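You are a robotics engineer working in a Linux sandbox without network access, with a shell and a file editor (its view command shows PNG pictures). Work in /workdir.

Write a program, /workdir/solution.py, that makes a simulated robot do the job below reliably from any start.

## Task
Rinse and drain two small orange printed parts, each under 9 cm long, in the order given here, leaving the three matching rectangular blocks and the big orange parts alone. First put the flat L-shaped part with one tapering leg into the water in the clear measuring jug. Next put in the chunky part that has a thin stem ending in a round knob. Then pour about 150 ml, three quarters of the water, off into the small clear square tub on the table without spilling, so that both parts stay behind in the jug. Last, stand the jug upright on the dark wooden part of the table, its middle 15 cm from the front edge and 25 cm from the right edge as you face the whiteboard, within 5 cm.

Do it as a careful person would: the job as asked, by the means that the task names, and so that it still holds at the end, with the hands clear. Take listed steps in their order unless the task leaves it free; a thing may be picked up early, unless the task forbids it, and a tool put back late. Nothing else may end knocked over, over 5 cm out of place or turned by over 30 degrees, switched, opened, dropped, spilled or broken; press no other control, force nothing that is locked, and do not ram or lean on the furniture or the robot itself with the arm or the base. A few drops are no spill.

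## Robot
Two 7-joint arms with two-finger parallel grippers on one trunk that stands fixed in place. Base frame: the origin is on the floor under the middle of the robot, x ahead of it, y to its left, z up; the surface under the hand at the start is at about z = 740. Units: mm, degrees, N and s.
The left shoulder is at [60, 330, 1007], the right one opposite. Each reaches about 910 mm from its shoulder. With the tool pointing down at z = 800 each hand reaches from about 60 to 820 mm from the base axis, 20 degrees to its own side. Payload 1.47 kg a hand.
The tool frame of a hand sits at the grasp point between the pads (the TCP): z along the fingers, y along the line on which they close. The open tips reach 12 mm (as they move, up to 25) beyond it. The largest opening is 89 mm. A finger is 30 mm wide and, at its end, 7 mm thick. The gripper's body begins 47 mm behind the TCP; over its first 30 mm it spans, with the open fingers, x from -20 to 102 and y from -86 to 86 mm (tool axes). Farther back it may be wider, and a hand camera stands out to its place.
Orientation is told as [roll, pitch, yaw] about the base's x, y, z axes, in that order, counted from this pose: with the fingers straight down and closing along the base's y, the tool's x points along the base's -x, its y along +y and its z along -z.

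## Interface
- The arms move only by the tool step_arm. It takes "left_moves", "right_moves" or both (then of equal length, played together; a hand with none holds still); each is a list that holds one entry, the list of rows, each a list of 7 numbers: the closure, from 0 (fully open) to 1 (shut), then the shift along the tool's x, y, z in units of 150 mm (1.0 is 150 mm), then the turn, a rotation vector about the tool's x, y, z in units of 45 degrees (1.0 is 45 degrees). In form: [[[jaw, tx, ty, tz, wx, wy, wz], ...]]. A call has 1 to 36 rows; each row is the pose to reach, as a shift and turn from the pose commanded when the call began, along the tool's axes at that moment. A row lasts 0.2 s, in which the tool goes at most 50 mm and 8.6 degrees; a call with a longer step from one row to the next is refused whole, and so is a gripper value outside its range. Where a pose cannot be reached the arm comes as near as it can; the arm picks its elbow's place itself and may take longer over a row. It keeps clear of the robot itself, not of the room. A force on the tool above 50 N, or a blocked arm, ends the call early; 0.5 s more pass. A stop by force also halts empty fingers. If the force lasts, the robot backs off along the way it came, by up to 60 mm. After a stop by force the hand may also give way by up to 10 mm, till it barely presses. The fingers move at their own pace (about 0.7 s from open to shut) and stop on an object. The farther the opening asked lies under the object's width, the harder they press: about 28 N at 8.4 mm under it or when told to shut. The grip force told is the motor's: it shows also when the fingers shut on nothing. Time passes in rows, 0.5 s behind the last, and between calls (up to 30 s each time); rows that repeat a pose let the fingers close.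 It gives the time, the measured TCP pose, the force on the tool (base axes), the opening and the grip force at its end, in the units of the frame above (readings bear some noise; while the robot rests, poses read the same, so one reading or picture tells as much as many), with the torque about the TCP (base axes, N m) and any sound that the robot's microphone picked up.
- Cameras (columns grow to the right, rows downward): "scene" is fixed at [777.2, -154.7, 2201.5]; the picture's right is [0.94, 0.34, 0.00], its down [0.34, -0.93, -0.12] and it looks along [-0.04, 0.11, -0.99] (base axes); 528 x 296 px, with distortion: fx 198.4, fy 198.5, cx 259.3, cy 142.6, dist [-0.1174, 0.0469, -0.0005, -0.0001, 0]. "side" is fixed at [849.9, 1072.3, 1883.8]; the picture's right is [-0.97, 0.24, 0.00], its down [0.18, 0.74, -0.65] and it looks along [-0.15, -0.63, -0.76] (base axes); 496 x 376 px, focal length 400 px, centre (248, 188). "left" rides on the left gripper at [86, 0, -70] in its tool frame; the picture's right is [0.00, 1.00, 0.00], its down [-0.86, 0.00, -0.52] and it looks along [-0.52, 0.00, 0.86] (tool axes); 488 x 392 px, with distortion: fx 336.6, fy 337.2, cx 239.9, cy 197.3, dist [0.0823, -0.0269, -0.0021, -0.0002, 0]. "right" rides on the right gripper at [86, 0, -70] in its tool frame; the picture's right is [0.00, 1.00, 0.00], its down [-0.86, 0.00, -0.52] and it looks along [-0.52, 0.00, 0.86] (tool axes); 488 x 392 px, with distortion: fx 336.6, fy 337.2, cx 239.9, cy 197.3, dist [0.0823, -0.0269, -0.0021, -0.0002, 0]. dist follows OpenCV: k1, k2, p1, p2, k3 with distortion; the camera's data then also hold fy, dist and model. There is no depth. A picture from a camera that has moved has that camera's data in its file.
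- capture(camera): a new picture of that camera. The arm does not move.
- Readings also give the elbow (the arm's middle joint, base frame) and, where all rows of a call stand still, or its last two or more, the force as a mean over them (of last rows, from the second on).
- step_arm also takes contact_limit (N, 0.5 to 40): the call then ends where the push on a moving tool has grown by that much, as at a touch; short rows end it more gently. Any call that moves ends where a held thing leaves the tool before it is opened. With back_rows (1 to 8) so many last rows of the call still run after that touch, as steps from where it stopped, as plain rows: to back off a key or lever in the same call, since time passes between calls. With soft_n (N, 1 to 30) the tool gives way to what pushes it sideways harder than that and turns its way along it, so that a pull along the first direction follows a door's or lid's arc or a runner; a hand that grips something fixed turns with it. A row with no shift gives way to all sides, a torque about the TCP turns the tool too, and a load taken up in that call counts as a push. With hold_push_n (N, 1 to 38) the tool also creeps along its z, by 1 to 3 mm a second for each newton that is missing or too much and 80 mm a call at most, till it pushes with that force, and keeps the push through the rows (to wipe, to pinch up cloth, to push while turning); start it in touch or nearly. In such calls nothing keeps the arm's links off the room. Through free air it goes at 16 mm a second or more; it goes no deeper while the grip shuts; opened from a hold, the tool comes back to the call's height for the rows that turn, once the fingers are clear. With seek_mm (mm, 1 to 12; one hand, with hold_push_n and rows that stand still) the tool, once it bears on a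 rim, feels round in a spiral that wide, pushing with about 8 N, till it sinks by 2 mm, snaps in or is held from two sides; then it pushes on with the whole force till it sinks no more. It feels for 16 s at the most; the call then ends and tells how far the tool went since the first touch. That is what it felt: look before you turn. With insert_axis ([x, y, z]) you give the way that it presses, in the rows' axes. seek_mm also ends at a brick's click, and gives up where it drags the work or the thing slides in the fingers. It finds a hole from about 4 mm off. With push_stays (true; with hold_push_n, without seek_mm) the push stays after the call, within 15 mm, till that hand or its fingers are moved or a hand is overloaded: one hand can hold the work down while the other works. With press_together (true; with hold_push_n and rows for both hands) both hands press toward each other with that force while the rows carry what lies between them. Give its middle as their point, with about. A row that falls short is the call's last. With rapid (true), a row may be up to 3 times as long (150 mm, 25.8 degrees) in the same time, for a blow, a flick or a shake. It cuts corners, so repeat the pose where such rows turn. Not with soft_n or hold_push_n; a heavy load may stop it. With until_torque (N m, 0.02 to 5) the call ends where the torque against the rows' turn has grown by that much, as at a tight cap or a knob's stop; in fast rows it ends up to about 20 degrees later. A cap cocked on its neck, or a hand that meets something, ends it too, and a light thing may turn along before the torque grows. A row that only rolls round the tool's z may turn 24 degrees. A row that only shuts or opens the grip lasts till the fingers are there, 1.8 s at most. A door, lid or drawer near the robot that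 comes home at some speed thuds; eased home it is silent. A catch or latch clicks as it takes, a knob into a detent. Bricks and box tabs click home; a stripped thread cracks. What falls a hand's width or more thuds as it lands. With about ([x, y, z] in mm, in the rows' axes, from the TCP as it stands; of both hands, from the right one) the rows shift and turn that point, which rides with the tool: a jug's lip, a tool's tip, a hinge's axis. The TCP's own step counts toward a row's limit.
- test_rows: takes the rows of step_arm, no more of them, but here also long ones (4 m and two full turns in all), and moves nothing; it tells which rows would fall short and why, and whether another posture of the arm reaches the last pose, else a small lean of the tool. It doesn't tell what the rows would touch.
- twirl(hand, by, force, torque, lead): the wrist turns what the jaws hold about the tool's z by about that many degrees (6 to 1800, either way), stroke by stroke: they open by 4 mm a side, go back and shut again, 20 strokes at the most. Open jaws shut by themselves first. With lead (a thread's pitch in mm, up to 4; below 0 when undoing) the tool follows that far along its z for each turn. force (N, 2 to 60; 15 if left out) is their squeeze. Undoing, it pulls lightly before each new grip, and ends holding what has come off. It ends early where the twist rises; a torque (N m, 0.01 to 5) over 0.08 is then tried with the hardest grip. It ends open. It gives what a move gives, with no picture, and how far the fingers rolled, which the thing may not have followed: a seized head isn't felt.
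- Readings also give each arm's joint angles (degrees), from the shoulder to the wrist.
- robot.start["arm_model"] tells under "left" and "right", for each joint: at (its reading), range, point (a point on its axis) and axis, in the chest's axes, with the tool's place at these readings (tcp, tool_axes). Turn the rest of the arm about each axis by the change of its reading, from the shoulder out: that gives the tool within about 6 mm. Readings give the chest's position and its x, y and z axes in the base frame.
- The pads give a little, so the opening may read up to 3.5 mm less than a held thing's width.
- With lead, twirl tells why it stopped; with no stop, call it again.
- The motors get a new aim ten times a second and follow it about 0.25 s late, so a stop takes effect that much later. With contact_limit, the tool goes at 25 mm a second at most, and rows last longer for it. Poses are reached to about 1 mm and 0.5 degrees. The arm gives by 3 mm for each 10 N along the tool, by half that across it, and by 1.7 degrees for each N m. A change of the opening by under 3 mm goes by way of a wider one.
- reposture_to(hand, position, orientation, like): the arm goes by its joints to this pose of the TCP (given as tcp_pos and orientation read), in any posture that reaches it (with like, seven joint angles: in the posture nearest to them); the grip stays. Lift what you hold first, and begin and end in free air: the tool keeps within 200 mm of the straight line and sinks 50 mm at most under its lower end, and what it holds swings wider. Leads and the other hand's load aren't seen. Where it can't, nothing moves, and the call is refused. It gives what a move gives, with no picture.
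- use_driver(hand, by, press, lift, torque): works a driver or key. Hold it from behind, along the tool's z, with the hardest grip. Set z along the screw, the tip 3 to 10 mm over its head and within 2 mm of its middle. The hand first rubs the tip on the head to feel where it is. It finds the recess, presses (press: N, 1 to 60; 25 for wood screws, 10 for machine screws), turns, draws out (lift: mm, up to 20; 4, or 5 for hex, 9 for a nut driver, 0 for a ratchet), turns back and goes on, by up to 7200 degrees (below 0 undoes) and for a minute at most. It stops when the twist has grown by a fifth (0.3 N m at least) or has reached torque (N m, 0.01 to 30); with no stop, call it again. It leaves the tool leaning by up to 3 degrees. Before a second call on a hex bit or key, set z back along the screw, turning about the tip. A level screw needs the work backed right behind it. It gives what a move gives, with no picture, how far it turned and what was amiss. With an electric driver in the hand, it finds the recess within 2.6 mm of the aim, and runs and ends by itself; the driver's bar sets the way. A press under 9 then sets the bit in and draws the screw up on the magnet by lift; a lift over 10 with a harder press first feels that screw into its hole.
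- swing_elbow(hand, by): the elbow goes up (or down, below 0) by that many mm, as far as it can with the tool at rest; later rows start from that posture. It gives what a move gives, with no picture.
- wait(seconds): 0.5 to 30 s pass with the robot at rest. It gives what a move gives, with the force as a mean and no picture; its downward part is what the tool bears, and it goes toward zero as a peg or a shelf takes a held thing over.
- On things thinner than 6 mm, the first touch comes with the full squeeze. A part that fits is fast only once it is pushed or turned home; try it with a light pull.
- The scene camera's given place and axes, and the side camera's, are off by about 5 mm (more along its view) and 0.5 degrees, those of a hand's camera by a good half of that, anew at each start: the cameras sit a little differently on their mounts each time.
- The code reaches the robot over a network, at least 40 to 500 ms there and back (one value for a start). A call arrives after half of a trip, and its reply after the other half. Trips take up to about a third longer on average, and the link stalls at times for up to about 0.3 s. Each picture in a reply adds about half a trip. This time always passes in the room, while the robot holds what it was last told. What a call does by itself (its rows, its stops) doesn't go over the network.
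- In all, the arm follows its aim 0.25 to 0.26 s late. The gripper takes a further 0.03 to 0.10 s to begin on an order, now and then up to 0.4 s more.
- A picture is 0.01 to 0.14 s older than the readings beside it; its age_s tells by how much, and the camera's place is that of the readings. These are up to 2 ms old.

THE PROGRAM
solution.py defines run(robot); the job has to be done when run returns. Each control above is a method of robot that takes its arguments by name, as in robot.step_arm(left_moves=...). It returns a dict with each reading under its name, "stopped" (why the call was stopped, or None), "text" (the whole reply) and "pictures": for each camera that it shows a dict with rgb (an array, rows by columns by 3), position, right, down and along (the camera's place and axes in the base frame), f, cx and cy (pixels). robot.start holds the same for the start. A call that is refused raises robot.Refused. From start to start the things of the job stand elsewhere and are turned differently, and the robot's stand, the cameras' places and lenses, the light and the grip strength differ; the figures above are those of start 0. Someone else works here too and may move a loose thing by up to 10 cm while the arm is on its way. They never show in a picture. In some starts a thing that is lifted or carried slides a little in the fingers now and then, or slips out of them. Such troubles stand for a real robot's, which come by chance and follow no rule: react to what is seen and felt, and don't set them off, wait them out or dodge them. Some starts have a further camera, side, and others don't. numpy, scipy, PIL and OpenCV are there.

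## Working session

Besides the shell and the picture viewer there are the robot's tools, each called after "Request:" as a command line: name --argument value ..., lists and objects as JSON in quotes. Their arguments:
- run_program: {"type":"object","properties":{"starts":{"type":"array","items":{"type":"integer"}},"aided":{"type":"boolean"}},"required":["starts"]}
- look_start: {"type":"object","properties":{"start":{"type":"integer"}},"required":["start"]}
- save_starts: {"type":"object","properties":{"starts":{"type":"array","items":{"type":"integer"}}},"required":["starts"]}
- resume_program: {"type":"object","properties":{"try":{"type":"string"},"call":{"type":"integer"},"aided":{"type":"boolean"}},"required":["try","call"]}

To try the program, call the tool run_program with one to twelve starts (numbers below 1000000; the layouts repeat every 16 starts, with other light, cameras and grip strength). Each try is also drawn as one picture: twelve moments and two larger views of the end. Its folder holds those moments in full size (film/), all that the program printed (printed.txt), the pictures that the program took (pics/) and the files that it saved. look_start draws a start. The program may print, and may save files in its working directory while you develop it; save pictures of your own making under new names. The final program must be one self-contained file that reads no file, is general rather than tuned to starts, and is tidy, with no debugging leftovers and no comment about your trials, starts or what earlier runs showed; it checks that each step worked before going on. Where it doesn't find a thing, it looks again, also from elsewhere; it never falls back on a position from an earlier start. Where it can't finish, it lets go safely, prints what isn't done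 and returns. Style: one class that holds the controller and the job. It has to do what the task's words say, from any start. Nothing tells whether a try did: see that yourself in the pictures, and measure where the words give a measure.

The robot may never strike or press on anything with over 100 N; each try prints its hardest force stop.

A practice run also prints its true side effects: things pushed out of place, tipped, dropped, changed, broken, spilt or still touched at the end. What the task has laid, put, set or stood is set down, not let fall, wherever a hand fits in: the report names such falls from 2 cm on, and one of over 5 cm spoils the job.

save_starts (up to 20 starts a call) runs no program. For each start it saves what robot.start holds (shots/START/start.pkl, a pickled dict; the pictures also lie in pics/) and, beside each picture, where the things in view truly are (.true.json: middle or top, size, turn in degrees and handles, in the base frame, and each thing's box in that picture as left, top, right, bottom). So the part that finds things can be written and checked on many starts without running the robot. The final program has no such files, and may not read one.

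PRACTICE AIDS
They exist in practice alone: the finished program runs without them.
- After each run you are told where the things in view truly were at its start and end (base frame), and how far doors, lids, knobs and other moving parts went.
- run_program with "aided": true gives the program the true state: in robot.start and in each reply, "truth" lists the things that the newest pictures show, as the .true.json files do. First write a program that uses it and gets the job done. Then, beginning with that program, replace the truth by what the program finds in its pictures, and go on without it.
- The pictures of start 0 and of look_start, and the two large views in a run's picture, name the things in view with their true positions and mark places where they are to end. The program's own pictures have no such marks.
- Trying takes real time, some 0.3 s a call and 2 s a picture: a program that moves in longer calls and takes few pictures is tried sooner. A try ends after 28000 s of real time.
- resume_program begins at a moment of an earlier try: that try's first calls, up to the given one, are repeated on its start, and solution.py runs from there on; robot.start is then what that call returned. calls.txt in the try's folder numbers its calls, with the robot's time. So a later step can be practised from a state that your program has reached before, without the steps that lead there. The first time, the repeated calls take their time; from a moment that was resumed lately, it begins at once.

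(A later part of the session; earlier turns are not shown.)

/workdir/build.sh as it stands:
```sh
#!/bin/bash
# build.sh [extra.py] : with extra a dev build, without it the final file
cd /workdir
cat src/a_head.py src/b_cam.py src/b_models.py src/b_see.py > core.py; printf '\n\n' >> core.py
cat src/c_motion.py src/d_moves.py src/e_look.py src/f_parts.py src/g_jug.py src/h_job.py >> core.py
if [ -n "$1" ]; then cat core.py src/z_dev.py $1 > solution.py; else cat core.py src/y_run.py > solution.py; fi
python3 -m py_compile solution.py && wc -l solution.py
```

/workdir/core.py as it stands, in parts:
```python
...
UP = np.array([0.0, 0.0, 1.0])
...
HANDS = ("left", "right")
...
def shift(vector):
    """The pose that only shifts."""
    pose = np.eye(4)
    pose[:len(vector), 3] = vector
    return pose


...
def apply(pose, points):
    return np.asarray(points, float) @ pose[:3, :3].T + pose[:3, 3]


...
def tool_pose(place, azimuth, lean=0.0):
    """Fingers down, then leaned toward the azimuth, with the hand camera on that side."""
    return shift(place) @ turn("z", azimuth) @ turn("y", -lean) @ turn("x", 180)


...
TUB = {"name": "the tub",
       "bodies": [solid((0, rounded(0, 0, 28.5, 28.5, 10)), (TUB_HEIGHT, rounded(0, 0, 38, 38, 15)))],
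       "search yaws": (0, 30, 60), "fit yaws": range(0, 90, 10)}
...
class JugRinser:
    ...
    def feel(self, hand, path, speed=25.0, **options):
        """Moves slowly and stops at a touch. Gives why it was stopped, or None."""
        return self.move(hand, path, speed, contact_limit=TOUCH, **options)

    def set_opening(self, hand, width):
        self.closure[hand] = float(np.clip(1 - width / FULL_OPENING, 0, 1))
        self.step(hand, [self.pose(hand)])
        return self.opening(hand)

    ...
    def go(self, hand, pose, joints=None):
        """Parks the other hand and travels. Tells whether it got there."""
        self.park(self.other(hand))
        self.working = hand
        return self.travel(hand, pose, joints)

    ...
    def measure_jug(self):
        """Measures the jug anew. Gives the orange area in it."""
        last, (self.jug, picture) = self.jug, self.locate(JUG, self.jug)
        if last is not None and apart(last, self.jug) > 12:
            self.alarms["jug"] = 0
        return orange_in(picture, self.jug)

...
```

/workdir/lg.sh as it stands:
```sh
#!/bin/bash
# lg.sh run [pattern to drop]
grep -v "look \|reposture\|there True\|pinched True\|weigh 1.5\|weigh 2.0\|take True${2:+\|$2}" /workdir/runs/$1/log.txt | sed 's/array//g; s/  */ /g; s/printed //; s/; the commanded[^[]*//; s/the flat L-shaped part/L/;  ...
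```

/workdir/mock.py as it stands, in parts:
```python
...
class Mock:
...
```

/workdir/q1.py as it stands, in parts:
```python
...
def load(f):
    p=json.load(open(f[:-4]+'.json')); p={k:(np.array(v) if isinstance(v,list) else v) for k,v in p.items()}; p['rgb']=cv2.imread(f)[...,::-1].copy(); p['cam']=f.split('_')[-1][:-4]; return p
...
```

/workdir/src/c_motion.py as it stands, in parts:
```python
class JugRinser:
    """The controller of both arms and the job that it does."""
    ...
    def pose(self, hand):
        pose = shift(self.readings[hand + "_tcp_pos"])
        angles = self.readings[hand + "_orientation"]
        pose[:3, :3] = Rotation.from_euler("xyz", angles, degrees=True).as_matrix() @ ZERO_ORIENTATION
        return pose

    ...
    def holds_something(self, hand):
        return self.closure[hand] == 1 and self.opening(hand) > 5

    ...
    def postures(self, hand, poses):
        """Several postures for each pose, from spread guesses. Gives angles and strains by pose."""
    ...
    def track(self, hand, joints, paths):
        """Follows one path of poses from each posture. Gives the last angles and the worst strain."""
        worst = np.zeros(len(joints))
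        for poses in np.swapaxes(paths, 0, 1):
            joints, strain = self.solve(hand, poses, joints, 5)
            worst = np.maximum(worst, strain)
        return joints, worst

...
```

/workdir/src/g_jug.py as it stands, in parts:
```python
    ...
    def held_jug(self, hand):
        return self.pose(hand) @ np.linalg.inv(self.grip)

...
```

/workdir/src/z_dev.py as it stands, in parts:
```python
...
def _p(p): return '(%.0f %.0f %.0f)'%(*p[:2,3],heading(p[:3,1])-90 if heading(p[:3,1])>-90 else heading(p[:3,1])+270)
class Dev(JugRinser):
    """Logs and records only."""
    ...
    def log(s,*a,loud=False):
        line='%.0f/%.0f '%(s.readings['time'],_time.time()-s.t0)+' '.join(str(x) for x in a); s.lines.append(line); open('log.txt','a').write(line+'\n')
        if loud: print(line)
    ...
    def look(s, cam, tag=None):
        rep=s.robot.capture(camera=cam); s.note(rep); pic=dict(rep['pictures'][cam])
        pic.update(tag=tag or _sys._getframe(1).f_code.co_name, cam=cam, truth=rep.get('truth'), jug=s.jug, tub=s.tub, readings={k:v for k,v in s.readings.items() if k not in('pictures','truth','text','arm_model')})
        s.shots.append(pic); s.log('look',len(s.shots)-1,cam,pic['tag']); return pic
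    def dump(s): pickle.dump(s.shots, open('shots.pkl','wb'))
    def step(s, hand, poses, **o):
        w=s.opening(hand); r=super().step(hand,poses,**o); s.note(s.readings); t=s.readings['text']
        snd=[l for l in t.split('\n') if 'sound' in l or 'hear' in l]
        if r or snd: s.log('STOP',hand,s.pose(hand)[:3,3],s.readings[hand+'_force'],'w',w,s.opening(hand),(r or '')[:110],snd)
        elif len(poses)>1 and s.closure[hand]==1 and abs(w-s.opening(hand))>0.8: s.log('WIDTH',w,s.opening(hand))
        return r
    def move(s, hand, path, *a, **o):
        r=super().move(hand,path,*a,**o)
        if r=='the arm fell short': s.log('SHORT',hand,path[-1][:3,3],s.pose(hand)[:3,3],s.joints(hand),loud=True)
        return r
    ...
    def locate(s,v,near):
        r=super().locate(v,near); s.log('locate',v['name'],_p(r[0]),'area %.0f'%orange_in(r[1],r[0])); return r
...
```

Request:
run_program --starts '[0,4,5,6,7]' --aided true

```text
start 0: the program ran to its end; ended at 489 s after 146 calls; force stops 0; side effects: spilled 8 ml or g; something was spilt; picture: runs/014_start0/film.png
truly, at the start (base frame, mm): printed gripper finger middle [684.0, 448.0, 747.0], turned -92.0 degrees; measuring jug middle [482.0, -25.0, 812.0], turned -90.0 degrees; printed pivot arm middle [679.0, 2.0, 753.0], turned -21.0 degrees; empty parts tub middle [457.0, 135.0, 782.0], turned -2.0 degrees; work table top [763.0, 190.0, 740.0], turned -90.0 degrees
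truly, at the end (base frame, mm): printed gripper finger middle [406.0, -150.0, 767.0], turned 107.0 degrees; measuring jug middle [439.0, -174.0, 812.0], turned -46.0 degrees; printed pivot arm middle [433.0, -145.0, 777.0], turned 31.0 degrees; empty parts tub middle [457.0, 135.0, 782.0], turned -2.0 degrees; work table top [763.0, 190.0, 740.0], turned -90.0 degrees; harness wire middle [582.0, -571.0, 772.0]; cycloid disc middle [562.0, 480.0, 744.0], turned -90.0 degrees; harness wire middle [568.0, -576.0, 756.0]; harness wire middle [593.0, -595.0, 772.0]
truly, parts that move: block two brass insert slides from 0 (shut) to 4 (open) mm: 0 at the start, 0 to 0 on the way, 0 at the end; block three brass insert slides from 0 (shut) to 4 (open) mm: 0 at the start, 0 to 0 on the way, 0 at the end; block one brass insert slides from 0 (shut) to 4 (open) mm: 0 at the start, 0 to 0 on the way, 0 at the end; motor six rotor turns from 0 (shut) to 360 (open) degrees: 0 at the start, 0 to 0 on the way, 0 at the end
68/76 release [ 576.  214. 1009.] 0.3 [-1.3, -4.0, -0.1]
79/99 find the flat L-shaped part (624 352 -82) z 748
292/370 take False 88.7
463/977 poured True 145 ml
The job is done.

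start 4: the program ran to its end; ended at 422 s after 116 calls; force stops 0; side effects: none; picture: runs/014_start4/film.png
truly, at the start (base frame, mm): printed gripper finger middle [666.0, 213.0, 747.0], turned -8.0 degrees; measuring jug middle [462.0, -121.0, 812.0], turned 135.0 degrees; printed pivot arm middle [694.0, -127.0, 753.0], turned -103.0 degrees; empty parts tub middle [415.0, 41.0, 782.0], turned -6.0 degrees; work table top [763.0, 90.0, 740.0], turned -90.0 degrees
truly, at the end (base frame, mm): printed gripper finger middle [423.0, -319.0, 793.0], turned 153.0 degrees; measuring jug middle [432.0, -267.0, 812.0], turned 94.0 degrees; printed pivot arm middle [431.0, -300.0, 767.0], turned -11.0 degrees; empty parts tub middle [415.0, 41.0, 782.0], turned -6.0 degrees; work table top [763.0, 90.0, 740.0], turned -90.0 degrees
truly, parts that move: block two brass insert slides from 0 (shut) to 4 (open) mm: 0 at the start, 0 to 0 on the way, 0 at the end; block three brass insert slides from 0 (shut) to 4 (open) mm: 0 at the start, 0 to 0 on the way, 0 at the end; block one brass insert slides from 0 (shut) to 4 (open) mm: 0 at the start, 0 to 0 on the way, 0 at the end; motor six rotor turns from 0 (shut) to 360 (open) degrees: 0 at the start, 0 to 0 on the way, 0 at the end
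69/82 pinched False 88.8
74/96 find the flat L-shaped part (725 292 -20) z 748
393/762 poured True 148 ml
The job is done.

start 5: the program ran to its end; ended at 420 s after 114 calls; force stops 0; side effects: none; picture: runs/014_start5/film.png
truly, at the start (base frame, mm): printed gripper finger middle [699.0, 187.0, 747.0], turned -64.0 degrees; measuring jug middle [482.0, -125.0, 812.0], turned -90.0 degrees; printed pivot arm middle [762.0, -188.0, 753.0], turned 162.0 degrees; empty parts tub middle [467.0, 218.0, 782.0], turned 82.0 degrees; work table top [763.0, 90.0, 740.0], turned -90.0 degrees; block one brass insert middle [550.0, 200.0, 757.0], slid to 0.0 (shut 0.0, open 4.0); printed mount block middle [550.0, 135.0, 748.0], turned -95.0 degrees; printed mount block middle [550.0, 70.0, 748.0], turned -87.0 degrees; printed mount block middle [550.0, 200.0, 748.0], turned -86.0 degrees
truly, at the end (base frame, mm): printed gripper finger middle [449.0, -282.0, 763.0], turned 57.0 degrees; measuring jug middle [420.0, -270.0, 812.0], turned 151.0 degrees; printed pivot arm middle [452.0, -284.0, 787.0], turned 7.0 degrees; empty parts tub middle [467.0, 218.0, 782.0], turned 82.0 degrees; work table top [763.0, 90.0, 740.0], turned -90.0 degrees
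truly, parts that move: block one brass insert slides from 0 (shut) to 4 (open) mm: 0 at the start, 0 to 0 on the way, 0 at the end; block three brass insert slides from 0 (shut) to 4 (open) mm: 0 at the start, 0 to 0 on the way, 0 at the end; block two brass insert slides from 0 (shut) to 4 (open) mm: 0 at the start, 0 to 0 on the way, 0 at the end; motor six rotor turns from 0 (shut) to 360 (open) degrees: 0 at the start, 0 to 0 on the way, 0 at the end
389/842 poured True 155 ml
The job is done.

start 6: the program ran to its end; ended at 378 s after 109 calls; force stops 0; side effects: none; picture: runs/014_start6/film.png
truly, at the start (base frame, mm): printed gripper finger middle [674.0, 323.0, 747.0], turned -8.0 degrees; measuring jug middle [432.0, -225.0, 812.0], turned -90.0 degrees; printed pivot arm middle [832.0, -274.0, 753.0], turned 11.0 degrees; empty parts tub middle [393.0, 84.0, 782.0], turned -141.0 degrees; work table top [712.0, -10.0, 740.0], turned -90.0 degrees; signal wire middle [544.0, -216.0, 741.0]; signal wire middle [546.0, -214.0, 741.0]; bus adapter board middle [611.0, -320.0, 746.0], turned 164.0 degrees; block two brass insert middle [500.0, 35.0, 757.0], slid to 0.0 (shut 0.0, open 4.0); block three brass insert middle [500.0, -30.0, 757.0], slid to 0.0 (shut 0.0, open 4.0)
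truly, at the end (base frame, mm): printed gripper finger middle [365.0, -351.0, 759.0], turned 41.0 degrees; measuring jug middle [382.0, -380.0, 812.0], turned -49.0 degrees; printed pivot arm middle [356.0, -376.0, 783.0], turned -174.0 degrees; empty parts tub middle [393.0, 84.0, 782.0], turned -141.0 degrees; work table top [712.0, -10.0, 740.0], turned -90.0 degrees; rubber stud cap middle [624.0, 526.0, 765.0], turned -176.0 degrees
truly, parts that move: block two brass insert slides from 0 (shut) to 4 (open) mm: 0 at the start, 0 to 0 on the way, 0 at the end; block three brass insert slides from 0 (shut) to 4 (open) mm: 0 at the start, 0 to 0 on the way, 0 at the end; block one brass insert slides from 0 (shut) to 4 (open) mm: 0 at the start, 0 to 0 on the way, 0 at the end; trip button slides from 0 (shut) to 3 (open) mm: -0 at the start, -0 to -0 on the way, -0 at the end; reset lever turns from 0 (shut) to 35 (open) degrees: 0.3 at the start, 0.3 to 0.3 on the way, 0.3 at the end; press carriage slides from 0 (shut) to 32 (open) mm: -0 at the start, -0 to -0 on the way, -0 at the end; motor six rotor turns from 0 (shut) to 360 (open) degrees: 0 at the start, 0 to 0 on the way, 0 at the end
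351/722 poured True 154 ml
The job is done.

start 7: the program ran to its end; ended at 356 s after 101 calls; force stops 0; side effects: none; picture: runs/014_start7/film.png
truly, at the start (base frame, mm): printed gripper finger middle [744.0, 389.0, 747.0], turned 132.0 degrees; measuring jug middle [483.0, -25.0, 812.0], turned -90.0 degrees; printed pivot arm middle [695.0, 46.0, 753.0], turned -23.0 degrees; empty parts tub middle [453.0, 117.0, 782.0], turned -75.0 degrees; work table top [762.0, 190.0, 740.0], turned -90.0 degrees
truly, at the end (base frame, mm): printed gripper finger middle [399.0, -150.0, 761.0], turned 97.0 degrees; measuring jug middle [427.0, -172.0, 812.0], turned -50.0 degrees; printed pivot arm middle [432.0, -147.0, 777.0], turned 59.0 degrees; empty parts tub middle [453.0, 117.0, 782.0], turned -75.0 degrees; work table top [762.0, 190.0, 740.0], turned -90.0 degrees; harness wire middle [582.0, -571.0, 772.0]; cycloid disc middle [562.0, 480.0, 744.0], turned -90.0 degrees; harness wire middle [568.0, -576.0, 756.0]; harness wire middle [593.0, -595.0, 772.0]
truly, parts that move: block three brass insert slides from 0 (shut) to 4 (open) mm: 0 at the start, 0 to 0 on the way, 0 at the end; block two brass insert slides from 0 (shut) to 4 (open) mm: 0 at the start, 0 to 0 on the way, 0 at the end; block one brass insert slides from 0 (shut) to 4 (open) mm: 0 at the start, 0 to 0 on the way, 0 at the end; motor six rotor turns from 0 (shut) to 360 (open) degrees: 0 at the start, 0 to 0 on the way, 0 at the end
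329/660 poured True 152 ml
The job is done.
```

```bash
cd /workdir && ./lg.sh 014_start0; for s in 4 5 6 7; do echo == $s; ./lg.sh 014_start$s | grep "grip l\|leave\|weigh\|STOP\|WIDTH\|TRUTH meas\|TRUTH empty\|hold"; done
```

```text
13/19 locate the jug (486 -8 91) area 0
26/37 locate the tub (460 137 -2) area 0
30/45 find L (692 447 -91) z 748
30/52 pinch plan ('left', '0.37', ([700., 456., 768.]), 'az 59 lean 0 w 24')
68/76 STOP left [ 576. 214. 1009.] [-1.3, -4.0, -0.1] w 24.2 0.3  9 (left hand): the held thing left the tool['heard: thud']
68/76 release [ 576. 214. 1009.] 0.3 [-1.3, -4.0, -0.1]
74/83 locate the jug (485 -9 91) area 0
79/99 find L (624 352 -82) z 748
79/102 pinch plan ('left', '0.64', ([631., 362., 768.]), 'az 68 lean 0 w 24')
134/148 release [489. -8. 862.] 23.1 [0.5, 0.8, -0.3]
137/151 TRUTH gripper finger [471.0, -1.0, 841.0] -151.0 -> [484.0, -11.0, 768.0] 171.0 1
146/162 locate the jug (485 -9 91) area 2050
153/173 find T (687 -8 -21) z 750
153/184 pinch plan ('right', '0.14', ([679., -14., 770.]), 'az 69 lean 20 w 46')
209/239 release [486. -11. 860.] 45.5 [0.2, -1.1, -0.4]
214/243 TRUTH gripper finger [487.0, -14.0, 768.0] 163.0 -> [474.0, -21.0, 767.0] 179.0 19
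214/243 TRUTH pivot arm [481.0, -3.0, 839.0] 30.0 -> [493.0, -10.0, 778.0] 88.0 21
222/255 locate the jug (482 -5 90) area 3872
234/268 goal [ 435. -170.]
240/275 locate the tub (456 140 -2) area 0
244/281 locate the jug (482 -6 90) area 3882
244/290 hold ('left', ([-73., 0., 130.]), ([ 46., 38., 5., 67., -12., 87., -38.])) 9s
259/304 watchers {'right': ([ 7., -2., 0.]), 'scene': ([-2., 8., 0.]), 'side': ([-3., -9., 0.])}
287/349 WIDTH 21.7 0.1
287/356 leave ([494.0, -62.0, 812.0], 0)
292/370 take False 88.7
296/382 locate the tub (459 133 -2) area 0
304/399 locate the jug (490 -51 113) area 3797
304/407 hold ('right', ([-77., 0., 130.]), ([ 15., 12., -5., 109., 28., 67., 64.])) 8s
318/430 watchers {'left': ([1., 8., 0.]), 'scene': ([-5., 14., 0.]), 'side': ([-5., -2., 0.])}
348/496 grip lean 24 support 0.78 tilt 18.7 true 20
354/532 tip az 133 -> 50.0 True [ 51. 29. -4. 79. -25. 76. 101.]
375/574 weigh 20.0 3.89 tool [539. 50. 980.] 21.7 [0.03, -0.01, -0.01]
375/579 grip lean 25 support 0.33 tilt 50.9 true 51
386/637 tip az 133 -> 68.0 True [ 62. 33. -7. 75. -38. 84. 111.]
402/736 weigh 12.0 3.08 tool [512. 77. 989.] 21.7 [0.06, 0.09, 0.0]
405/760 tip az 133 -> 72.0 True [ 64. 35. -7. 74. -41. 87. 113.]
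420/827 weigh 12.0 2.69 tool [506. 83. 990.] 21.7 [0.08, 0.1, 0.03]
423/839 tip az 133 -> 75.1 True [ 66. 36. -8. 72. -43. 89. 114.]
439/894 weigh 12.0 2.54 tool [501. 89. 994.] 21.7 [0.1, 0.08, 0.01]
441/901 tip az 133 -> 76.5 True [ 67. 38. -8. 71. -44. 90. 114.]
456/948 weigh 12.0 2.47 tool [498. 92. 994.] 21.7 [0.11, 0.09, 0.02]
463/977 tip az 133 -> 20.0 True [32. 30. 2. 68. 4. 83. 79.]
463/977 poured True 145 ml
467/993 grip lean 24 support 0.81 tilt 0.9 true 0
474/1007 STOP right [ 484. -220. 872.] [-0.4, 1.5, -1.3] w 21.7 21.7  16 (right hand): the force on the tool changed by as much as was asked[]
474/1010 leave ([439.0, -174.0, 813.0], 0)
484/1027 locate the jug (433 -165 134) area 3066
== 4
250/296 hold ('right', ([-77., 0., 130.]), ([ 45., -2., 6., 127., -29., 61., -69.])) 7s
293/357 grip lean 24 support 0.81 tilt 18.8 true 20
320/426 weigh 20.0 3.94 tool [336. 124. 979.] 21.4 [-0.04, -0.04, -0.03]
320/429 grip lean 24 support 0.73 tilt 49.8 true 51
348/579 weigh 12.0 2.97 tool [363. 99. 988.] 21.4 [-0.08, -0.12, -0.01]
368/664 weigh 12.0 2.55 tool [368. 91. 991.] 21.4 [-0.08, -0.1, 0.01]
385/729 weigh 12.0 2.49 tool [370. 92. 992.] 21.4 [-0.1, -0.1, 0.01]
398/780 grip lean 25 support 0.84 tilt 1.0 true 1
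405/795 STOP right [ 427. -202. 869.] [-0.7, -1.0, 0.0] w 21.4 21.4  17 (right hand): the force on the tool changed by as much as was asked[]
405/797 leave ([432.0, -268.0, 813.0], 0)
== 5
205/258 hold ('left', ([-69., 0., 133.]), ([ 51., 42., -0., 60., 0., 77., -39.])) 6s
252/326 grip lean 5 support 0.80 tilt 24.6 true 26
280/434 weigh 20.0 4.07 tool [468. 110. 976.] 21.6 [0.05, 0.06, 0.01]
280/438 grip lean 5 support 0.81 tilt 50.1 true 52
310/579 weigh 12.0 2.83 tool [468. 146. 982.] 21.6 [0.14, 0.01, 0.02]
328/648 weigh 12.0 2.67 tool [467. 152. 984.] 21.6 [0.11, 0.05, 0.01]
346/692 weigh 12.0 2.70 tool [468. 154. 984.] 21.6 [0.14, 0.01, 0.01]
363/754 weigh 12.0 2.69 tool [468. 156. 985.] 21.6 [0.13, -0.01, -0.03]
381/815 weigh 12.0 2.55 tool [467. 159. 985.] 21.6 [0.13, 0.02, -0.02]
395/861 grip lean 5 support 0.83 tilt 0.3 true 2
402/873 STOP left [ 371. -239. 875.] [-0.1, -0.5, -1.0] w 21.6 21.6  16 (left hand): the force on the tool changed by as much as was asked[]
402/874 leave ([421.0, -268.0, 813.0], 0)
== 6
208/267 hold ('right', ([-77., 0., 130.]), ([-10., -12., -2., 137., 27., 64., 63.])) 6s
253/333 grip lean 23 support 0.77 tilt 17.7 true 21
280/445 weigh 20.0 3.98 tool [472. -7. 980.] 21.6 [0.02, -0.01, -0.01]
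280/448 grip lean 23 support 0.53 tilt 49.8 true 53
308/591 weigh 12.0 2.84 tool [446. 22. 987.] 21.6 [0.08, 0.08, 0.03]
326/646 weigh 12.0 2.68 tool [441. 28. 992.] 21.6 [0.1, 0.09, 0.02]
344/695 weigh 12.0 2.47 tool [437. 32. 992.] 21.6 [0.1, 0.05, 0.03]
356/741 grip lean 23 support 0.65 tilt 0.1 true 3
362/755 STOP right [ 424. -428. 875.] [0.0, -0.9, -2.2] w 21.6 21.6  15 (right hand): the force on the tool changed by as much as was asked[]
362/756 leave ([381.0, -379.0, 815.0], 2)
== 7
202/260 hold ('right', ([-77., 0., 130.]), ([ 21., -2., -4., 129., 32., 49., 88.])) 12s
248/327 grip lean 28 support 0.78 tilt 23.1 true 25
275/392 weigh 20.0 3.97 tool [524. 28. 981.] 21.3 [0.03, 0.01, 0.01]
275/395 grip lean 27 support 0.57 tilt 48.7 true 51
303/546 weigh 12.0 2.80 tool [500. 57. 988.] 21.3 [0.08, 0.09, -0.02]
322/628 weigh 12.0 2.48 tool [497. 64. 991.] 21.3 [0.07, 0.08, 0.03]
333/678 grip lean 31 support 0.82 tilt 3.9 true 6
339/691 STOP right [ 470. -224. 879.] [0.4, 0.5, -1.2] w 21.3 21.3  13 (right hand): the force on the tool changed by as much as was asked[]
339/693 leave ([426.0, -171.0, 814.0], 2)
```

View /workdir/runs/014_start0/film.png

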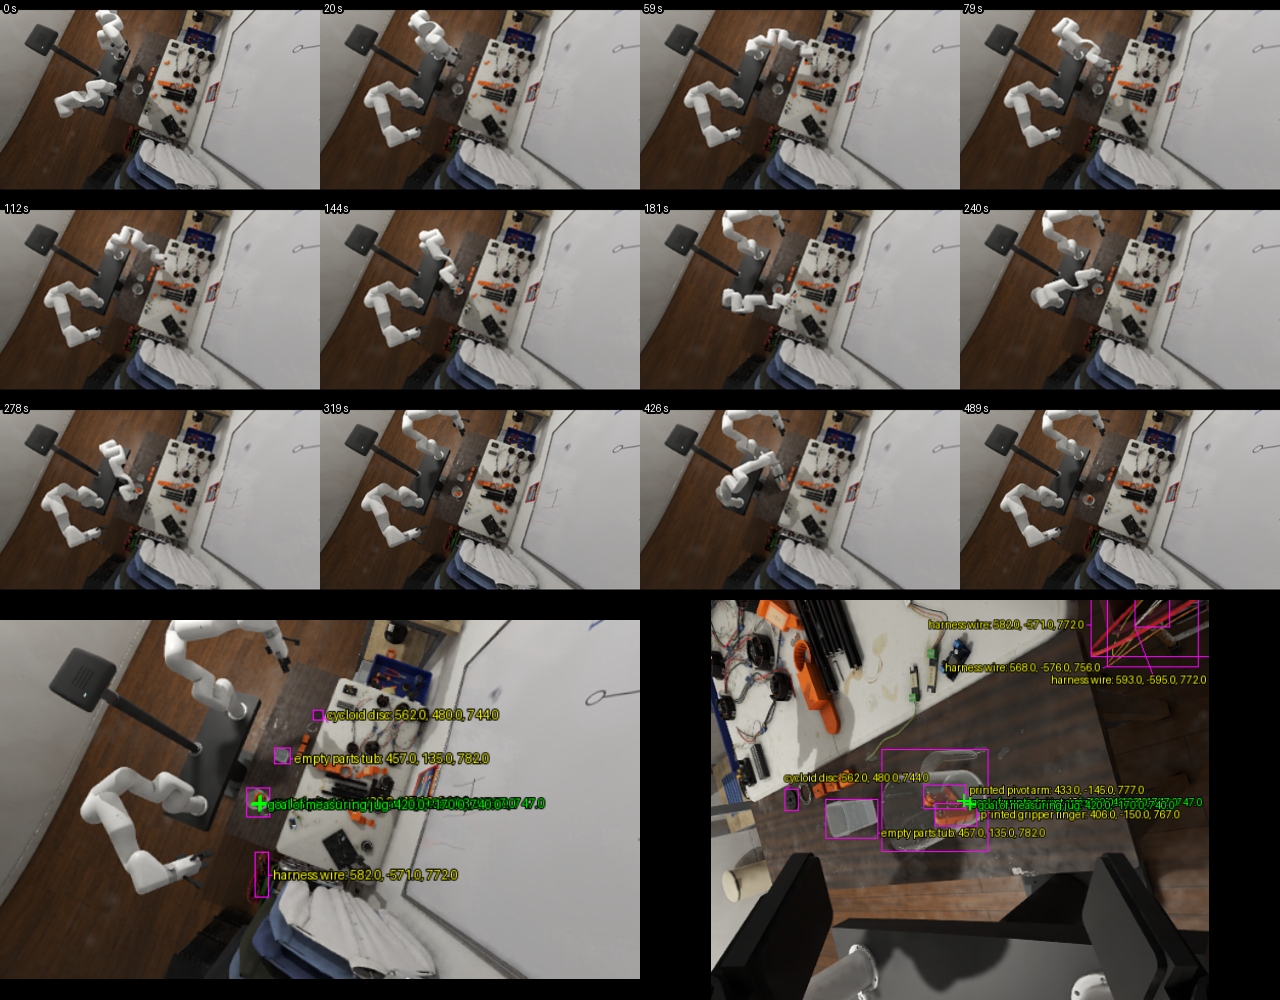

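```bash
cd /workdir && grep -n "" runs/014_start0/log.txt | sed -n '/hold/,/take False/p' | cut -c1-200; sed -n '88,108p' runs/014_start0/calls.txt; for s in 014_start4 014_start5 014_start6 014_start7 013_start1 013_start2 013_start3 014_start0; do grep "weigh 1.5" runs/$s/log.txt; done; ls runs/014_start0 runs/014_start0/film
```

```text
57:244/290 hold ('left', array([-73.,   0., 130.]), array([ 46.,  38.,   5.,  67., -12.,  87., -38.])) 9s
58:259/300 look 21 right watch_tub
59:259/302 look 22 scene watch_tub
60:259/304 look 23 side watch_tub
61:259/304 watchers {'right': array([ 7., -2.,  0.]), 'scene': array([-2.,  8.,  0.]), 'side': array([-3., -9.,  0.])}
62:265/307 reposture left True [ 46.  32.   6.  64. -12.  95. -39.] 
63:270/311 look 24 left jug_is_still_there
64:270/313 still there True
65:284/331 weigh 1.5 4.18 tool [483. -79. 884.] 21.7 [-0.32, -0.01, 0.0]
66:287/349 WIDTH 21.7 0.1
67:287/356 look 25 left leave
68:287/356 leave ([494.0, -62.0, 812.0], 0)
69:292/370 take False 88.7
75:304/407 hold ('right', array([-77.,   0., 130.]), array([ 15.,  12.,  -5., 109.,  28.,  67.,  64.])) 8s
76:318/423 look 29 left watch_tub
77:318/426 look 30 scene watch_tub
78:318/430 look 31 side watch_tub
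79:318/430 watchers {'left': array([1., 8., 0.]), 'scene': array([-5., 14.,  0.]), 'side': array([-5., -2.,  0.])}
80:324/433 reposture right True [  9.   9.   1. 101.  25.  77.  70.] 
81:328/440 look 32 right jug_is_still_there
82:328/442 still there True
83:342/469 weigh 1.5 3.71 tool [ 520. -122.  885.] 21.7 [-0.33, -0.11, 0.02]
84:344/476 take True 21.7
85:348/496 look 33 right check_grip
86:348/496 grip lean 24 support 0.78 tilt 18.7 true 20
87:348/501 look 34 left sight_tub
88:348/502 tub there True
89:354/532 tip az 133 -> 50.0 True [ 51.  29.  -4.  79. -25.  76. 101.]
90:375/574 weigh 20.0 3.89 tool [539.  50. 980.] 21.7 [0.03, -0.01, -0.01]
91:375/579 look 35 right check_grip
92:375/579 grip lean 25 support 0.33 tilt 50.9 true 51
93:375/582 look 36 left sight_tub
94:375/583 tub there True
95:386/637 tip az 133 -> 68.0 True [ 62.  33.  -7.  75. -38.  84. 111.]
96:389/658 weigh 2.0 3.22 tool [512.  77. 989.] 21.7 [0.1, 0.09, 0.0]
97:402/736 weigh 12.0 3.08 tool [512.  77. 989.] 21.7 [0.06, 0.09, 0.0]
98:405/760 tip az 133 -> 72.0 True [ 64.  35.  -7.  74. -41.  87. 113.]
99:408/776 weigh 2.0 2.83 tool [506.  83. 990.] 21.7 [0.09, 0.12, 0.01]
100:420/827 weigh 12.0 2.69 tool [506.  83. 990.] 21.7 [0.08, 0.1, 0.03]
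101:423/839 tip az 133 -> 75.1 True [ 66.  36.  -8.  72. -43.  89. 114.]
102:426/851 weigh 2.0 2.66 tool [501.  89. 994.] 21.7 [0.1, 0.09, 0.0]
103:439/894 weigh 12.0 2.54 tool [501.  89. 994.] 21.7 [0.1, 0.08, 0.01]
104:441/901 tip az 133 -> 76.5 True [ 67.  38.  -8.  71. -44.  90. 114.]
105:443/911 weigh 2.0 2.54 tool [498.  92. 994.] 21.7 [0.07, 0.1, -0.03]
106:456/948 weigh 12.0 2.47 tool [498.  92. 994.] 21.7 [0.11, 0.09, 0.02]
107:456/952 look 37 left poured
108:456/955 look 38 right poured
109:463/977 tip az 133 -> 20.0 True [32. 30.  2. 68.  4. 83. 79.]
110:463/977 poured True 145 ml
111:467/993 look 39 right check_grip
112:467/993 grip lean 24 support 0.81 tilt 0.9 true 0
113:474/1007 STOP right [ 484. -220.  872.] [-0.4, 1.5, -1.3] w 21.7 21.7 stopped in row 16 (right hand): the force on the tool changed by as much as was asked; the commanded pose now  []
114:474/1010 look 40 right leave
115:474/1010 leave ([439.0, -174.0, 813.0], 0)
116:484/1025 look 41 right look_down
117:484/1027 locate the jug (433 -165 134) area 3066
118:489/1031 reposture right True [-21. -30. -22. 122.  32.  81. -18.] 
88 286.8 s step_arm
89 287.0 s capture
90 288.6 s step_arm
91 291.1 s step_arm
92 292.3 s step_arm
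93 295.6 s step_arm
94 295.8 s capture
95 299.5 s step_arm
96 299.8 s capture
97 303.9 s step_arm
98 304.1 s capture
99 318.3 s step_arm
100 318.5 s capture
101 319.4 s capture
102 320.2 s capture
103 323.7 s reposture_to
104 328.4 s step_arm
105 328.6 s capture
106 331.9 s step_arm
107 336.1 s step_arm
108 337.3 s step_arm
285/333 weigh 1.5 3.72 tool [420. -75. 884.] 21.4 [0.22, 0.21, 0.0]
244/302 weigh 1.5 4.02 tool [ 484. -180.  887.] 21.6 [-0.22, 0.02, -0.01]
245/309 weigh 1.5 3.94 tool [ 435. -292.  884.] 21.6 [-0.33, -0.02, 0.01]
241/305 weigh 1.5 3.77 tool [478. -89. 883.] 21.3 [-0.33, 0.02, -0.01]
229/359 weigh 1.5 3.81 tool [433. -85. 883.] 21.4 [-0.3, 0.03, 0.02]
242/360 weigh 1.5 4.07 tool [ 485. -187.  885.] 21.3 [-0.32, -0.03, 0.01]
331/468 weigh 1.5 3.88 tool [ 530. -189.  884.] 21.6 [-0.34, 0.02, 0.0]
284/331 weigh 1.5 4.18 tool [483. -79. 884.] 21.7 [-0.32, -0.01, 0.0]
342/469 weigh 1.5 3.71 tool [ 520. -122.  885.] 21.7 [-0.33, -0.11, 0.02]
runs/014_start0:
calls.txt
film
film.png
log.txt
pics
printed.txt
shots.pkl
solution.py

runs/014_start0/film:
00_0s.png
01_20s.png
02_59s.png
03_79s.png
04_112s.png
05_144s.png
06_181s.png
07_240s.png
08_278s.png
09_319s.png
10_426s.png
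11_489s.png
```

```bash
cd /workdir && sed -n '82,89p' runs/014_start0/calls.txt; cat > ex9.py <<'E'
def run(robot):
    st=robot.start
    if 'arm_model' not in st:
        o=pickle.load(open('/workdir/shots/0/start.pkl','rb')); st['arm_model']=o['arm_model']; st.setdefault('chest position',o['chest position'])
    c=Dev(robot); c.closure['left']=1.0
    P=c.pose('left')
    def tell(tag):
        p=c.look('right',tag); t=[t for t in p['truth'] if t['name']=='measuring jug']
        r=c.readings; print(tag,r['time'],r['left_tcp_pos'],r['left_force'],r['left_moment'],r['left_gripper_width'],r['left_gripper_force'],t and (t[0]['centre'],t[0].get('yaw'),t[0].get('tilt')),(r.get('stopped') or '')[:60])
    tell('begin')
    for k in range(1,8):
        c.step('left',[shift(15*k*UP)@P]); tell('up%d'%(15*k))
    c.dump()
E
./build.sh ex9.py
```

```text
82 270.3 s capture
83 273.6 s step_arm
84 278.0 s step_arm
85 279.7 s step_arm
86 281.8 s step_arm
87 284.1 s wait
88 286.8 s step_arm
89 287.0 s capture
1206 solution.py
```

Request:
resume_program --try "014_start0" --call 87 --aided true

```text
start 0: the program ran to its end; ended at 288 s after 15 calls; force stops 0; side effects: jug is still touched; picture: runs/015_start0/film.png
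truly, at the start (base frame, mm): printed gripper finger middle [684.0, 448.0, 747.0], turned -92.0 degrees; measuring jug middle [482.0, -25.0, 812.0], turned -90.0 degrees; printed pivot arm middle [679.0, 2.0, 753.0], turned -21.0 degrees; empty parts tub middle [457.0, 135.0, 782.0], turned -2.0 degrees; work table top [763.0, 190.0, 740.0], turned -90.0 degrees
truly, at the end (base frame, mm): printed gripper finger middle [662.0, 358.0, 747.0], turned -128.0 degrees; measuring jug middle [483.0, -18.0, 929.0], turned -90.0 degrees; printed pivot arm middle [490.0, -5.0, 890.0], turned 32.0 degrees; empty parts tub middle [457.0, 135.0, 782.0], turned -2.0 degrees; work table top [763.0, 190.0, 740.0], turned -90.0 degrees; signal wire middle [594.0, -16.0, 741.0]; signal wire middle [596.0, -14.0, 741.0]; bus adapter board middle [661.0, -120.0, 746.0], turned 164.0 degrees; bus adapter board middle [662.0, -170.0, 746.0], turned -29.0 degrees; voltage converter board middle [657.0, -224.0, 748.0], turned 118.0 degrees; printed mount block middle [550.0, 170.0, 748.0], turned -87.0 degrees; signal wire middle [740.0, -189.0, 742.0]; signal wire middle [740.0, -195.0, 742.0]; signal wire middle [740.0, -202.0, 742.0]; printed mount block middle [550.0, 235.0, 748.0], turned -95.0 degrees; wire connector middle [796.0, -159.0, 743.0], turned 10.0 degrees
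truly, parts that move: block two brass insert slides from 0 (shut) to 4 (open) mm: 0 at the start, 0 to 0 on the way, 0 at the end; motor six rotor turns from 0 (shut) to 360 (open) degrees: 0 at the start, 0 to 0 on the way, 0 at the end
begin 278.7 [483.2, -78.7, 883.3] [-0.4, 0.4, -3.5] [-0.25, 0.0, -0.02] 21.7 28.1 ([483.0, -17.0, 825.0], -90.0, 0) 
up15 279.9 [482.1, -78.3, 896.7] [0.0, 1.1, -4.8] [-0.26, 0.0, 0.03] 21.7 27.8 ([482.0, -17.0, 840.0], -90.0, 0) 
up30 281.1 [482.7, -79.6, 914.5] [-0.7, -0.7, -5.2] [-0.27, 0.05, 0.0] 21.7 28.1 ([484.0, -18.0, 857.0], -90.0, 1) 
up45 282.4 [483.4, -77.8, 927.2] [0.0, 0.3, -3.5] [-0.29, 0.01, 0.03] 21.7 27.7 ([484.0, -16.0, 870.0], -90.0, 0) 
up60 283.7 [484.1, -78.6, 943.9] [0.1, -0.6, -4.8] [-0.29, 0.0, -0.01] 21.7 28.2 ([484.0, -17.0, 886.0], -90.0, 0) 
up75 284.9 [483.3, -80.0, 958.5] [0.6, 0.5, -3.8] [-0.27, 0.0, -0.02] 21.7 28.2 ([484.0, -18.0, 900.0], -90.0, 0) 
up90 286.2 [483.1, -77.8, 973.8] [-0.5, 0.9, -5.1] [-0.24, 0.0, -0.01] 21.7 27.9 ([484.0, -16.0, 917.0], -90.0, 0) 
up105 287.5 [483.1, -79.4, 988.5] [-0.1, 0.9, -3.6] [-0.27, 0.01, 0.01] 21.7 28.2 ([483.0, -18.0, 930.0], -90.0, 0)
```

```bash
cd /workdir && for r in runs/012_* runs/013_* runs/014_*; do echo "== $r"; grep "left the tool\|WIDTH\|pinched\|take \|heard" $r/log.txt | sed 's/array//g; s/  */ /g; s/; the commanded[^[]*//; s/stopped in row//' | cut -c1-120 | tr '\n' '|' ; echo; done
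```

```text
== runs/012_start0
59 pinched True 23.9|137 pinched True 45.6|142 STOP right [644. -25. 979.] [0.3, 0.8, 2.2] w 45.6 0.3  8 (right hand): the held thing left the tool[]|192 pinched True 45.6|281 take True 21.8|
== runs/012_start1

== runs/012_start13
62 pinched True 24.8|140 pinched True 17.8|232 take True 21.5|
== runs/012_start4
65 pinched True 24.6|148 pinched True 45.9|239 take True 21.6|
== runs/012_start5
72 pinched False 88.7|117 pinched True 24.4|201 pinched True 46.2|292 take True 21.9|
== runs/012_start6
74 pinched True 24.5|154 pinched True 18.0|245 take True 21.5|
== runs/012_start7
64 pinched True 24.0|148 pinched False 88.7|193 pinched True 45.6|287 take True 21.3|
== runs/012_start8
62 pinched False 89.1|94 pinched True 24.4|171 pinched True 46.3|252 take True 21.5|
== runs/013_start1
58/66 pinched True 24.3|67/75 WIDTH 24.3 23.5|138/238 pinched True 45.8|232/364 take True 21.4|
== runs/013_start2
58/63 pinched False 88.6|87/90 pinched True 24.8|158/244 pinched True 46.3|245/365 take True 21.3|
== runs/013_start3
59/65 pinched True 23.6|64/70 STOP left [ 671. 238. 1004.] [0.0, 0.0, 0.7] w 23.6 0.0  8 (left hand): the held thing left the tool['heard: thud'|105/116 pinched True 23.9|185/276 pinched True 45.9|190/281 STOP left [678. 16. 994.] [0.0, 0.0, 1.6] w 45.9 0.3  8 (left hand): the held thing left the tool[]|244/349 pinched True 45.3|333/473 take True 21.6|
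== runs/014_start0
60/70 pinched True 24.2|68/76 STOP left [ 576. 214. 1009.] [-1.3, -4.0, -0.1] w 24.2 0.3  9 (left hand): the held thing left the tool['heard: th|113/124 pinched True 23.9|188/210 pinched True 45.5|287/349 WIDTH 21.7 0.1|292/370 take False 88.7|344/476 take True 21.7|
== runs/014_start4
69/82 pinched False 88.8|108/117 pinched True 24.8|192/213 pinched True 46.3|288/339 take True 21.4|
== runs/014_start5
64/79 pinched True 24.4|149/180 pinched True 45.8|247/308 take True 21.6|
== runs/014_start6
70/85 pinched True 24.2|152/187 pinched True 17.8|248/314 take True 21.6|
== runs/014_start7
62/77 pinched True 23.5|146/176 pinched True 45.5|244/310 take True 21.3|
```

```bash
cd /workdir && cat > h1.py <<'E'
import sys
sys.argv=['x','none']
exec(open('mock.py').read().split("if __name__")[0])
m=Mock(0); md=m.start['arm_model']['right']
for k in('at','range','point','axis','tcp'): print(k,np.round(md[k],2).tolist())
for n in range(16):
    m=Mock(n); c=JugRinser(m); c.jug=m.true['the jug']; c.tub=m.true['the tub']; c.jug_in_the_way=False
    out=[]
    for hand in HANDS:
        for side in (1,-1):
            row=[]
            for lean in (90,75,60):
                grip=tool_pose((-93,side*8,107),-90*side,lean)
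                g=c.jug@grip; before=g@shift([0,0,-55])
                joints,strains=(a[0] for a in c.postures(hand,[before]))
                e,st=c.track(hand,joints,np.array([[before,g,shift(120*UP)@g]]*len(joints)))
                row.append('%.2f'%st.min() if st.min()<5 else ' -- ')
            out.append(f'{hand[0]}{side:+d} '+' '.join(row))
    print(n,_p(c.jug),_p(c.tub),m.goal,' | '.join(out))
E
python3 h1.py
```

```text
at [60.74, -20.57, -21.22, 102.21, -7.37, 97.01, -140.13]
range [[-175.0, 175.0], [-116.0, 118.0], [-175.0, 175.0], [-3.0, 181.0], [-175.0, 175.0], [-95.0, 178.0], [-175.0, 175.0]]
point [[60.0, -330.0, 0.0], [60.0, -330.0, 0.0], [9.7, -419.8, 274.3], [48.7, -389.1, 291.5], [308.8, -184.9, 409.6], [308.8, -184.9, 409.6], [367.1, -136.2, 312.6]]
axis [[0.0, 0.0, 1.0], [-0.87, 0.49, 0.0], [-0.17, -0.31, 0.94], [-0.65, 0.75, 0.13], [0.76, 0.64, 0.12], [-0.64, 0.77, -0.0], [0.0, -0.0, -1.0]]
tcp [367.2, -136.2, 162.8]
0 (482 -10 90) (457 135 -2) [ 420. -170.] l+1 0.76 0.46 0.05 | l-1  --   --   --  | r+1 1.21 1.02 0.73 | r-1  --   --   -- 
1 (432 -10 90) (383 285 -147) [ 370. -170.] l+1 1.19 0.90 0.47 | l-1  --   --   --  | r+1 1.34 1.16 1.02 | r-1  --   --  0.70
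2 (482 -110 90) (423 162 -146) [ 420. -270.] l+1 0.79 0.60 0.29 | l-1  --   --   --  | r+1 2.24 1.51 1.23 | r-1  --   --   -- 
3 (532 -110 90) (487 163 -13) [ 470. -270.] l+1 0.52 0.41 0.12 | l-1  --   --   --  | r+1 2.48 1.29 0.90 | r-1  --   --   -- 
4 (473 -132 -45) (415 41 -6) [ 420. -270.] l+1 1.18 0.50 0.00 | l-1 1.59 1.47 0.84 | r+1  --   --   --  | r-1 2.02 2.03 1.28
5 (482 -110 90) (467 218 82) [ 420. -270.] l+1 0.79 0.60 0.29 | l-1  --   --   --  | r+1 2.24 1.51 1.23 | r-1  --   --   -- 
6 (432 -210 90) (393 84 -141) [ 369. -370.] l+1 1.63 1.68 1.13 | l-1  --   --   --  | r+1  --   --  1.78 | r-1  --   --  0.52
7 (483 -10 90) (453 117 -75) [ 419. -170.] l+1 0.76 0.46 0.05 | l-1  --   --   --  | r+1 1.20 1.01 0.72 | r-1  --   --   -- 
8 (429 -131 -52) (396 66 -51) [ 370. -270.] l+1 1.17 0.48 0.00 | l-1 1.73 1.45 1.15 | r+1  --   --  1.35 | r-1 2.24  --  1.48
9 (482 -60 90) (448 229 -80) [ 420. -220.] l+1 0.74 0.56 0.22 | l-1  --   --   --  | r+1 1.36 1.28 0.95 | r-1  --   --   -- 
10 (482 -110 90) (421 183 -121) [ 420. -270.] l+1 0.79 0.60 0.29 | l-1  --   --   --  | r+1 2.24 1.51 1.23 | r-1  --   --   -- 
11 (483 -10 90) (444 191 -16) [ 419. -170.] l+1 0.76 0.46 0.05 | l-1  --   --   --  | r+1 1.20 1.01 0.72 | r-1  --   --   -- 
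12 (432 -60 90) (404 84 169) [ 370. -220.] l+1 1.24 1.05 0.67 | l-1  --   --   --  | r+1  --  1.47 1.29 | r-1  --   --  0.35
13 (412 -11 -113) (370 160 179) [ 370. -170.] l+1  --   --   --  | l-1 2.63 1.50 1.05 | r+1  --   --  0.88 | r-1 2.12 1.06 0.60
14 (418 -133 -118) (398 228 -49) [ 370. -270.] l+1  --   --   --  | l-1 1.13 0.88 0.56 | r+1  --  0.58 0.10 | r-1 0.85 0.54 0.08
15 (533 -60 90) (464 86 137) [ 469. -220.] l+1 0.45 0.13 0.00 | l-1  --   --   --  | r+1 1.06 1.07 0.65 | r-1  --   --   -- 
```

```bash
cd /workdir && cat > ex10.py <<'E'
def run(robot):
    c=Dev(robot); hand='left'
    try:
        c.measure_jug(); c.tub=c.locate(TUB,None)[0]; c.jug_in_the_way=False
        grip=tool_pose((-93,8,103),-90,90); c.grip=grip
        def tell(tag,pic=False):
            p=c.look('right',tag); t=[t for t in p['truth'] if t['name']=='measuring jug']; r=c.readings
            if pic: c.look('left',tag)
            rel=t and apply(np.linalg.inv(c.held_jug(hand)),t[0]['centre'])
            c.log(tag,c.pose(hand)[:3,3],r['left_force'],r['left_moment'],r['left_gripper_width'],'rel',rel,t and (t[0].get('yaw'),t[0].get('tilt')),loud=False)
        for k in range(3):
            g=c.jug@grip; before=g@shift([0,0,-55])
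            j,st=(a[0] for a in c.postures(hand,[before]))
            if k==0 and not c.go(hand,before,j[st.argmin()]): print('no way'); break
            if k: c.feel(hand,[before])
            c.set_opening(hand,24); tell('before',k==0)
            r=c.feel(hand,[g]); tell('at',k==0)
            if r: break
            c.set_opening(hand,0); tell('shut',k==0)
            c.move(hand,[shift(15*UP)@g],speed=20.0); tell('15')
            c.move(hand,[shift(120*UP)@g],speed=80.0); tell('120',k==0)
            for d in ((0,-120,150),(20,60,200),(0,0,120)):
                c.move(hand,[shift(d)@g],speed=120.0); tell(str(d))
                if not c.holds_something(hand): break
            if not c.holds_something(hand): print('LOST'); break
            c.move(hand,[shift(25*UP)@g],speed=80.0); c.feel(hand,[shift(-8*UP)@g],speed=12.0); tell('down')
            c.set_opening(hand,24); c.move(hand,[c.pose(hand)@shift([0,0,-55])],speed=40.0); tell('left')
    except Exception as e: c.log(_tb.format_exc()); print('CRASH',repr(e))
    c.dump()
E
./build.sh ex10.py
```

```text
1222 solution.py
```

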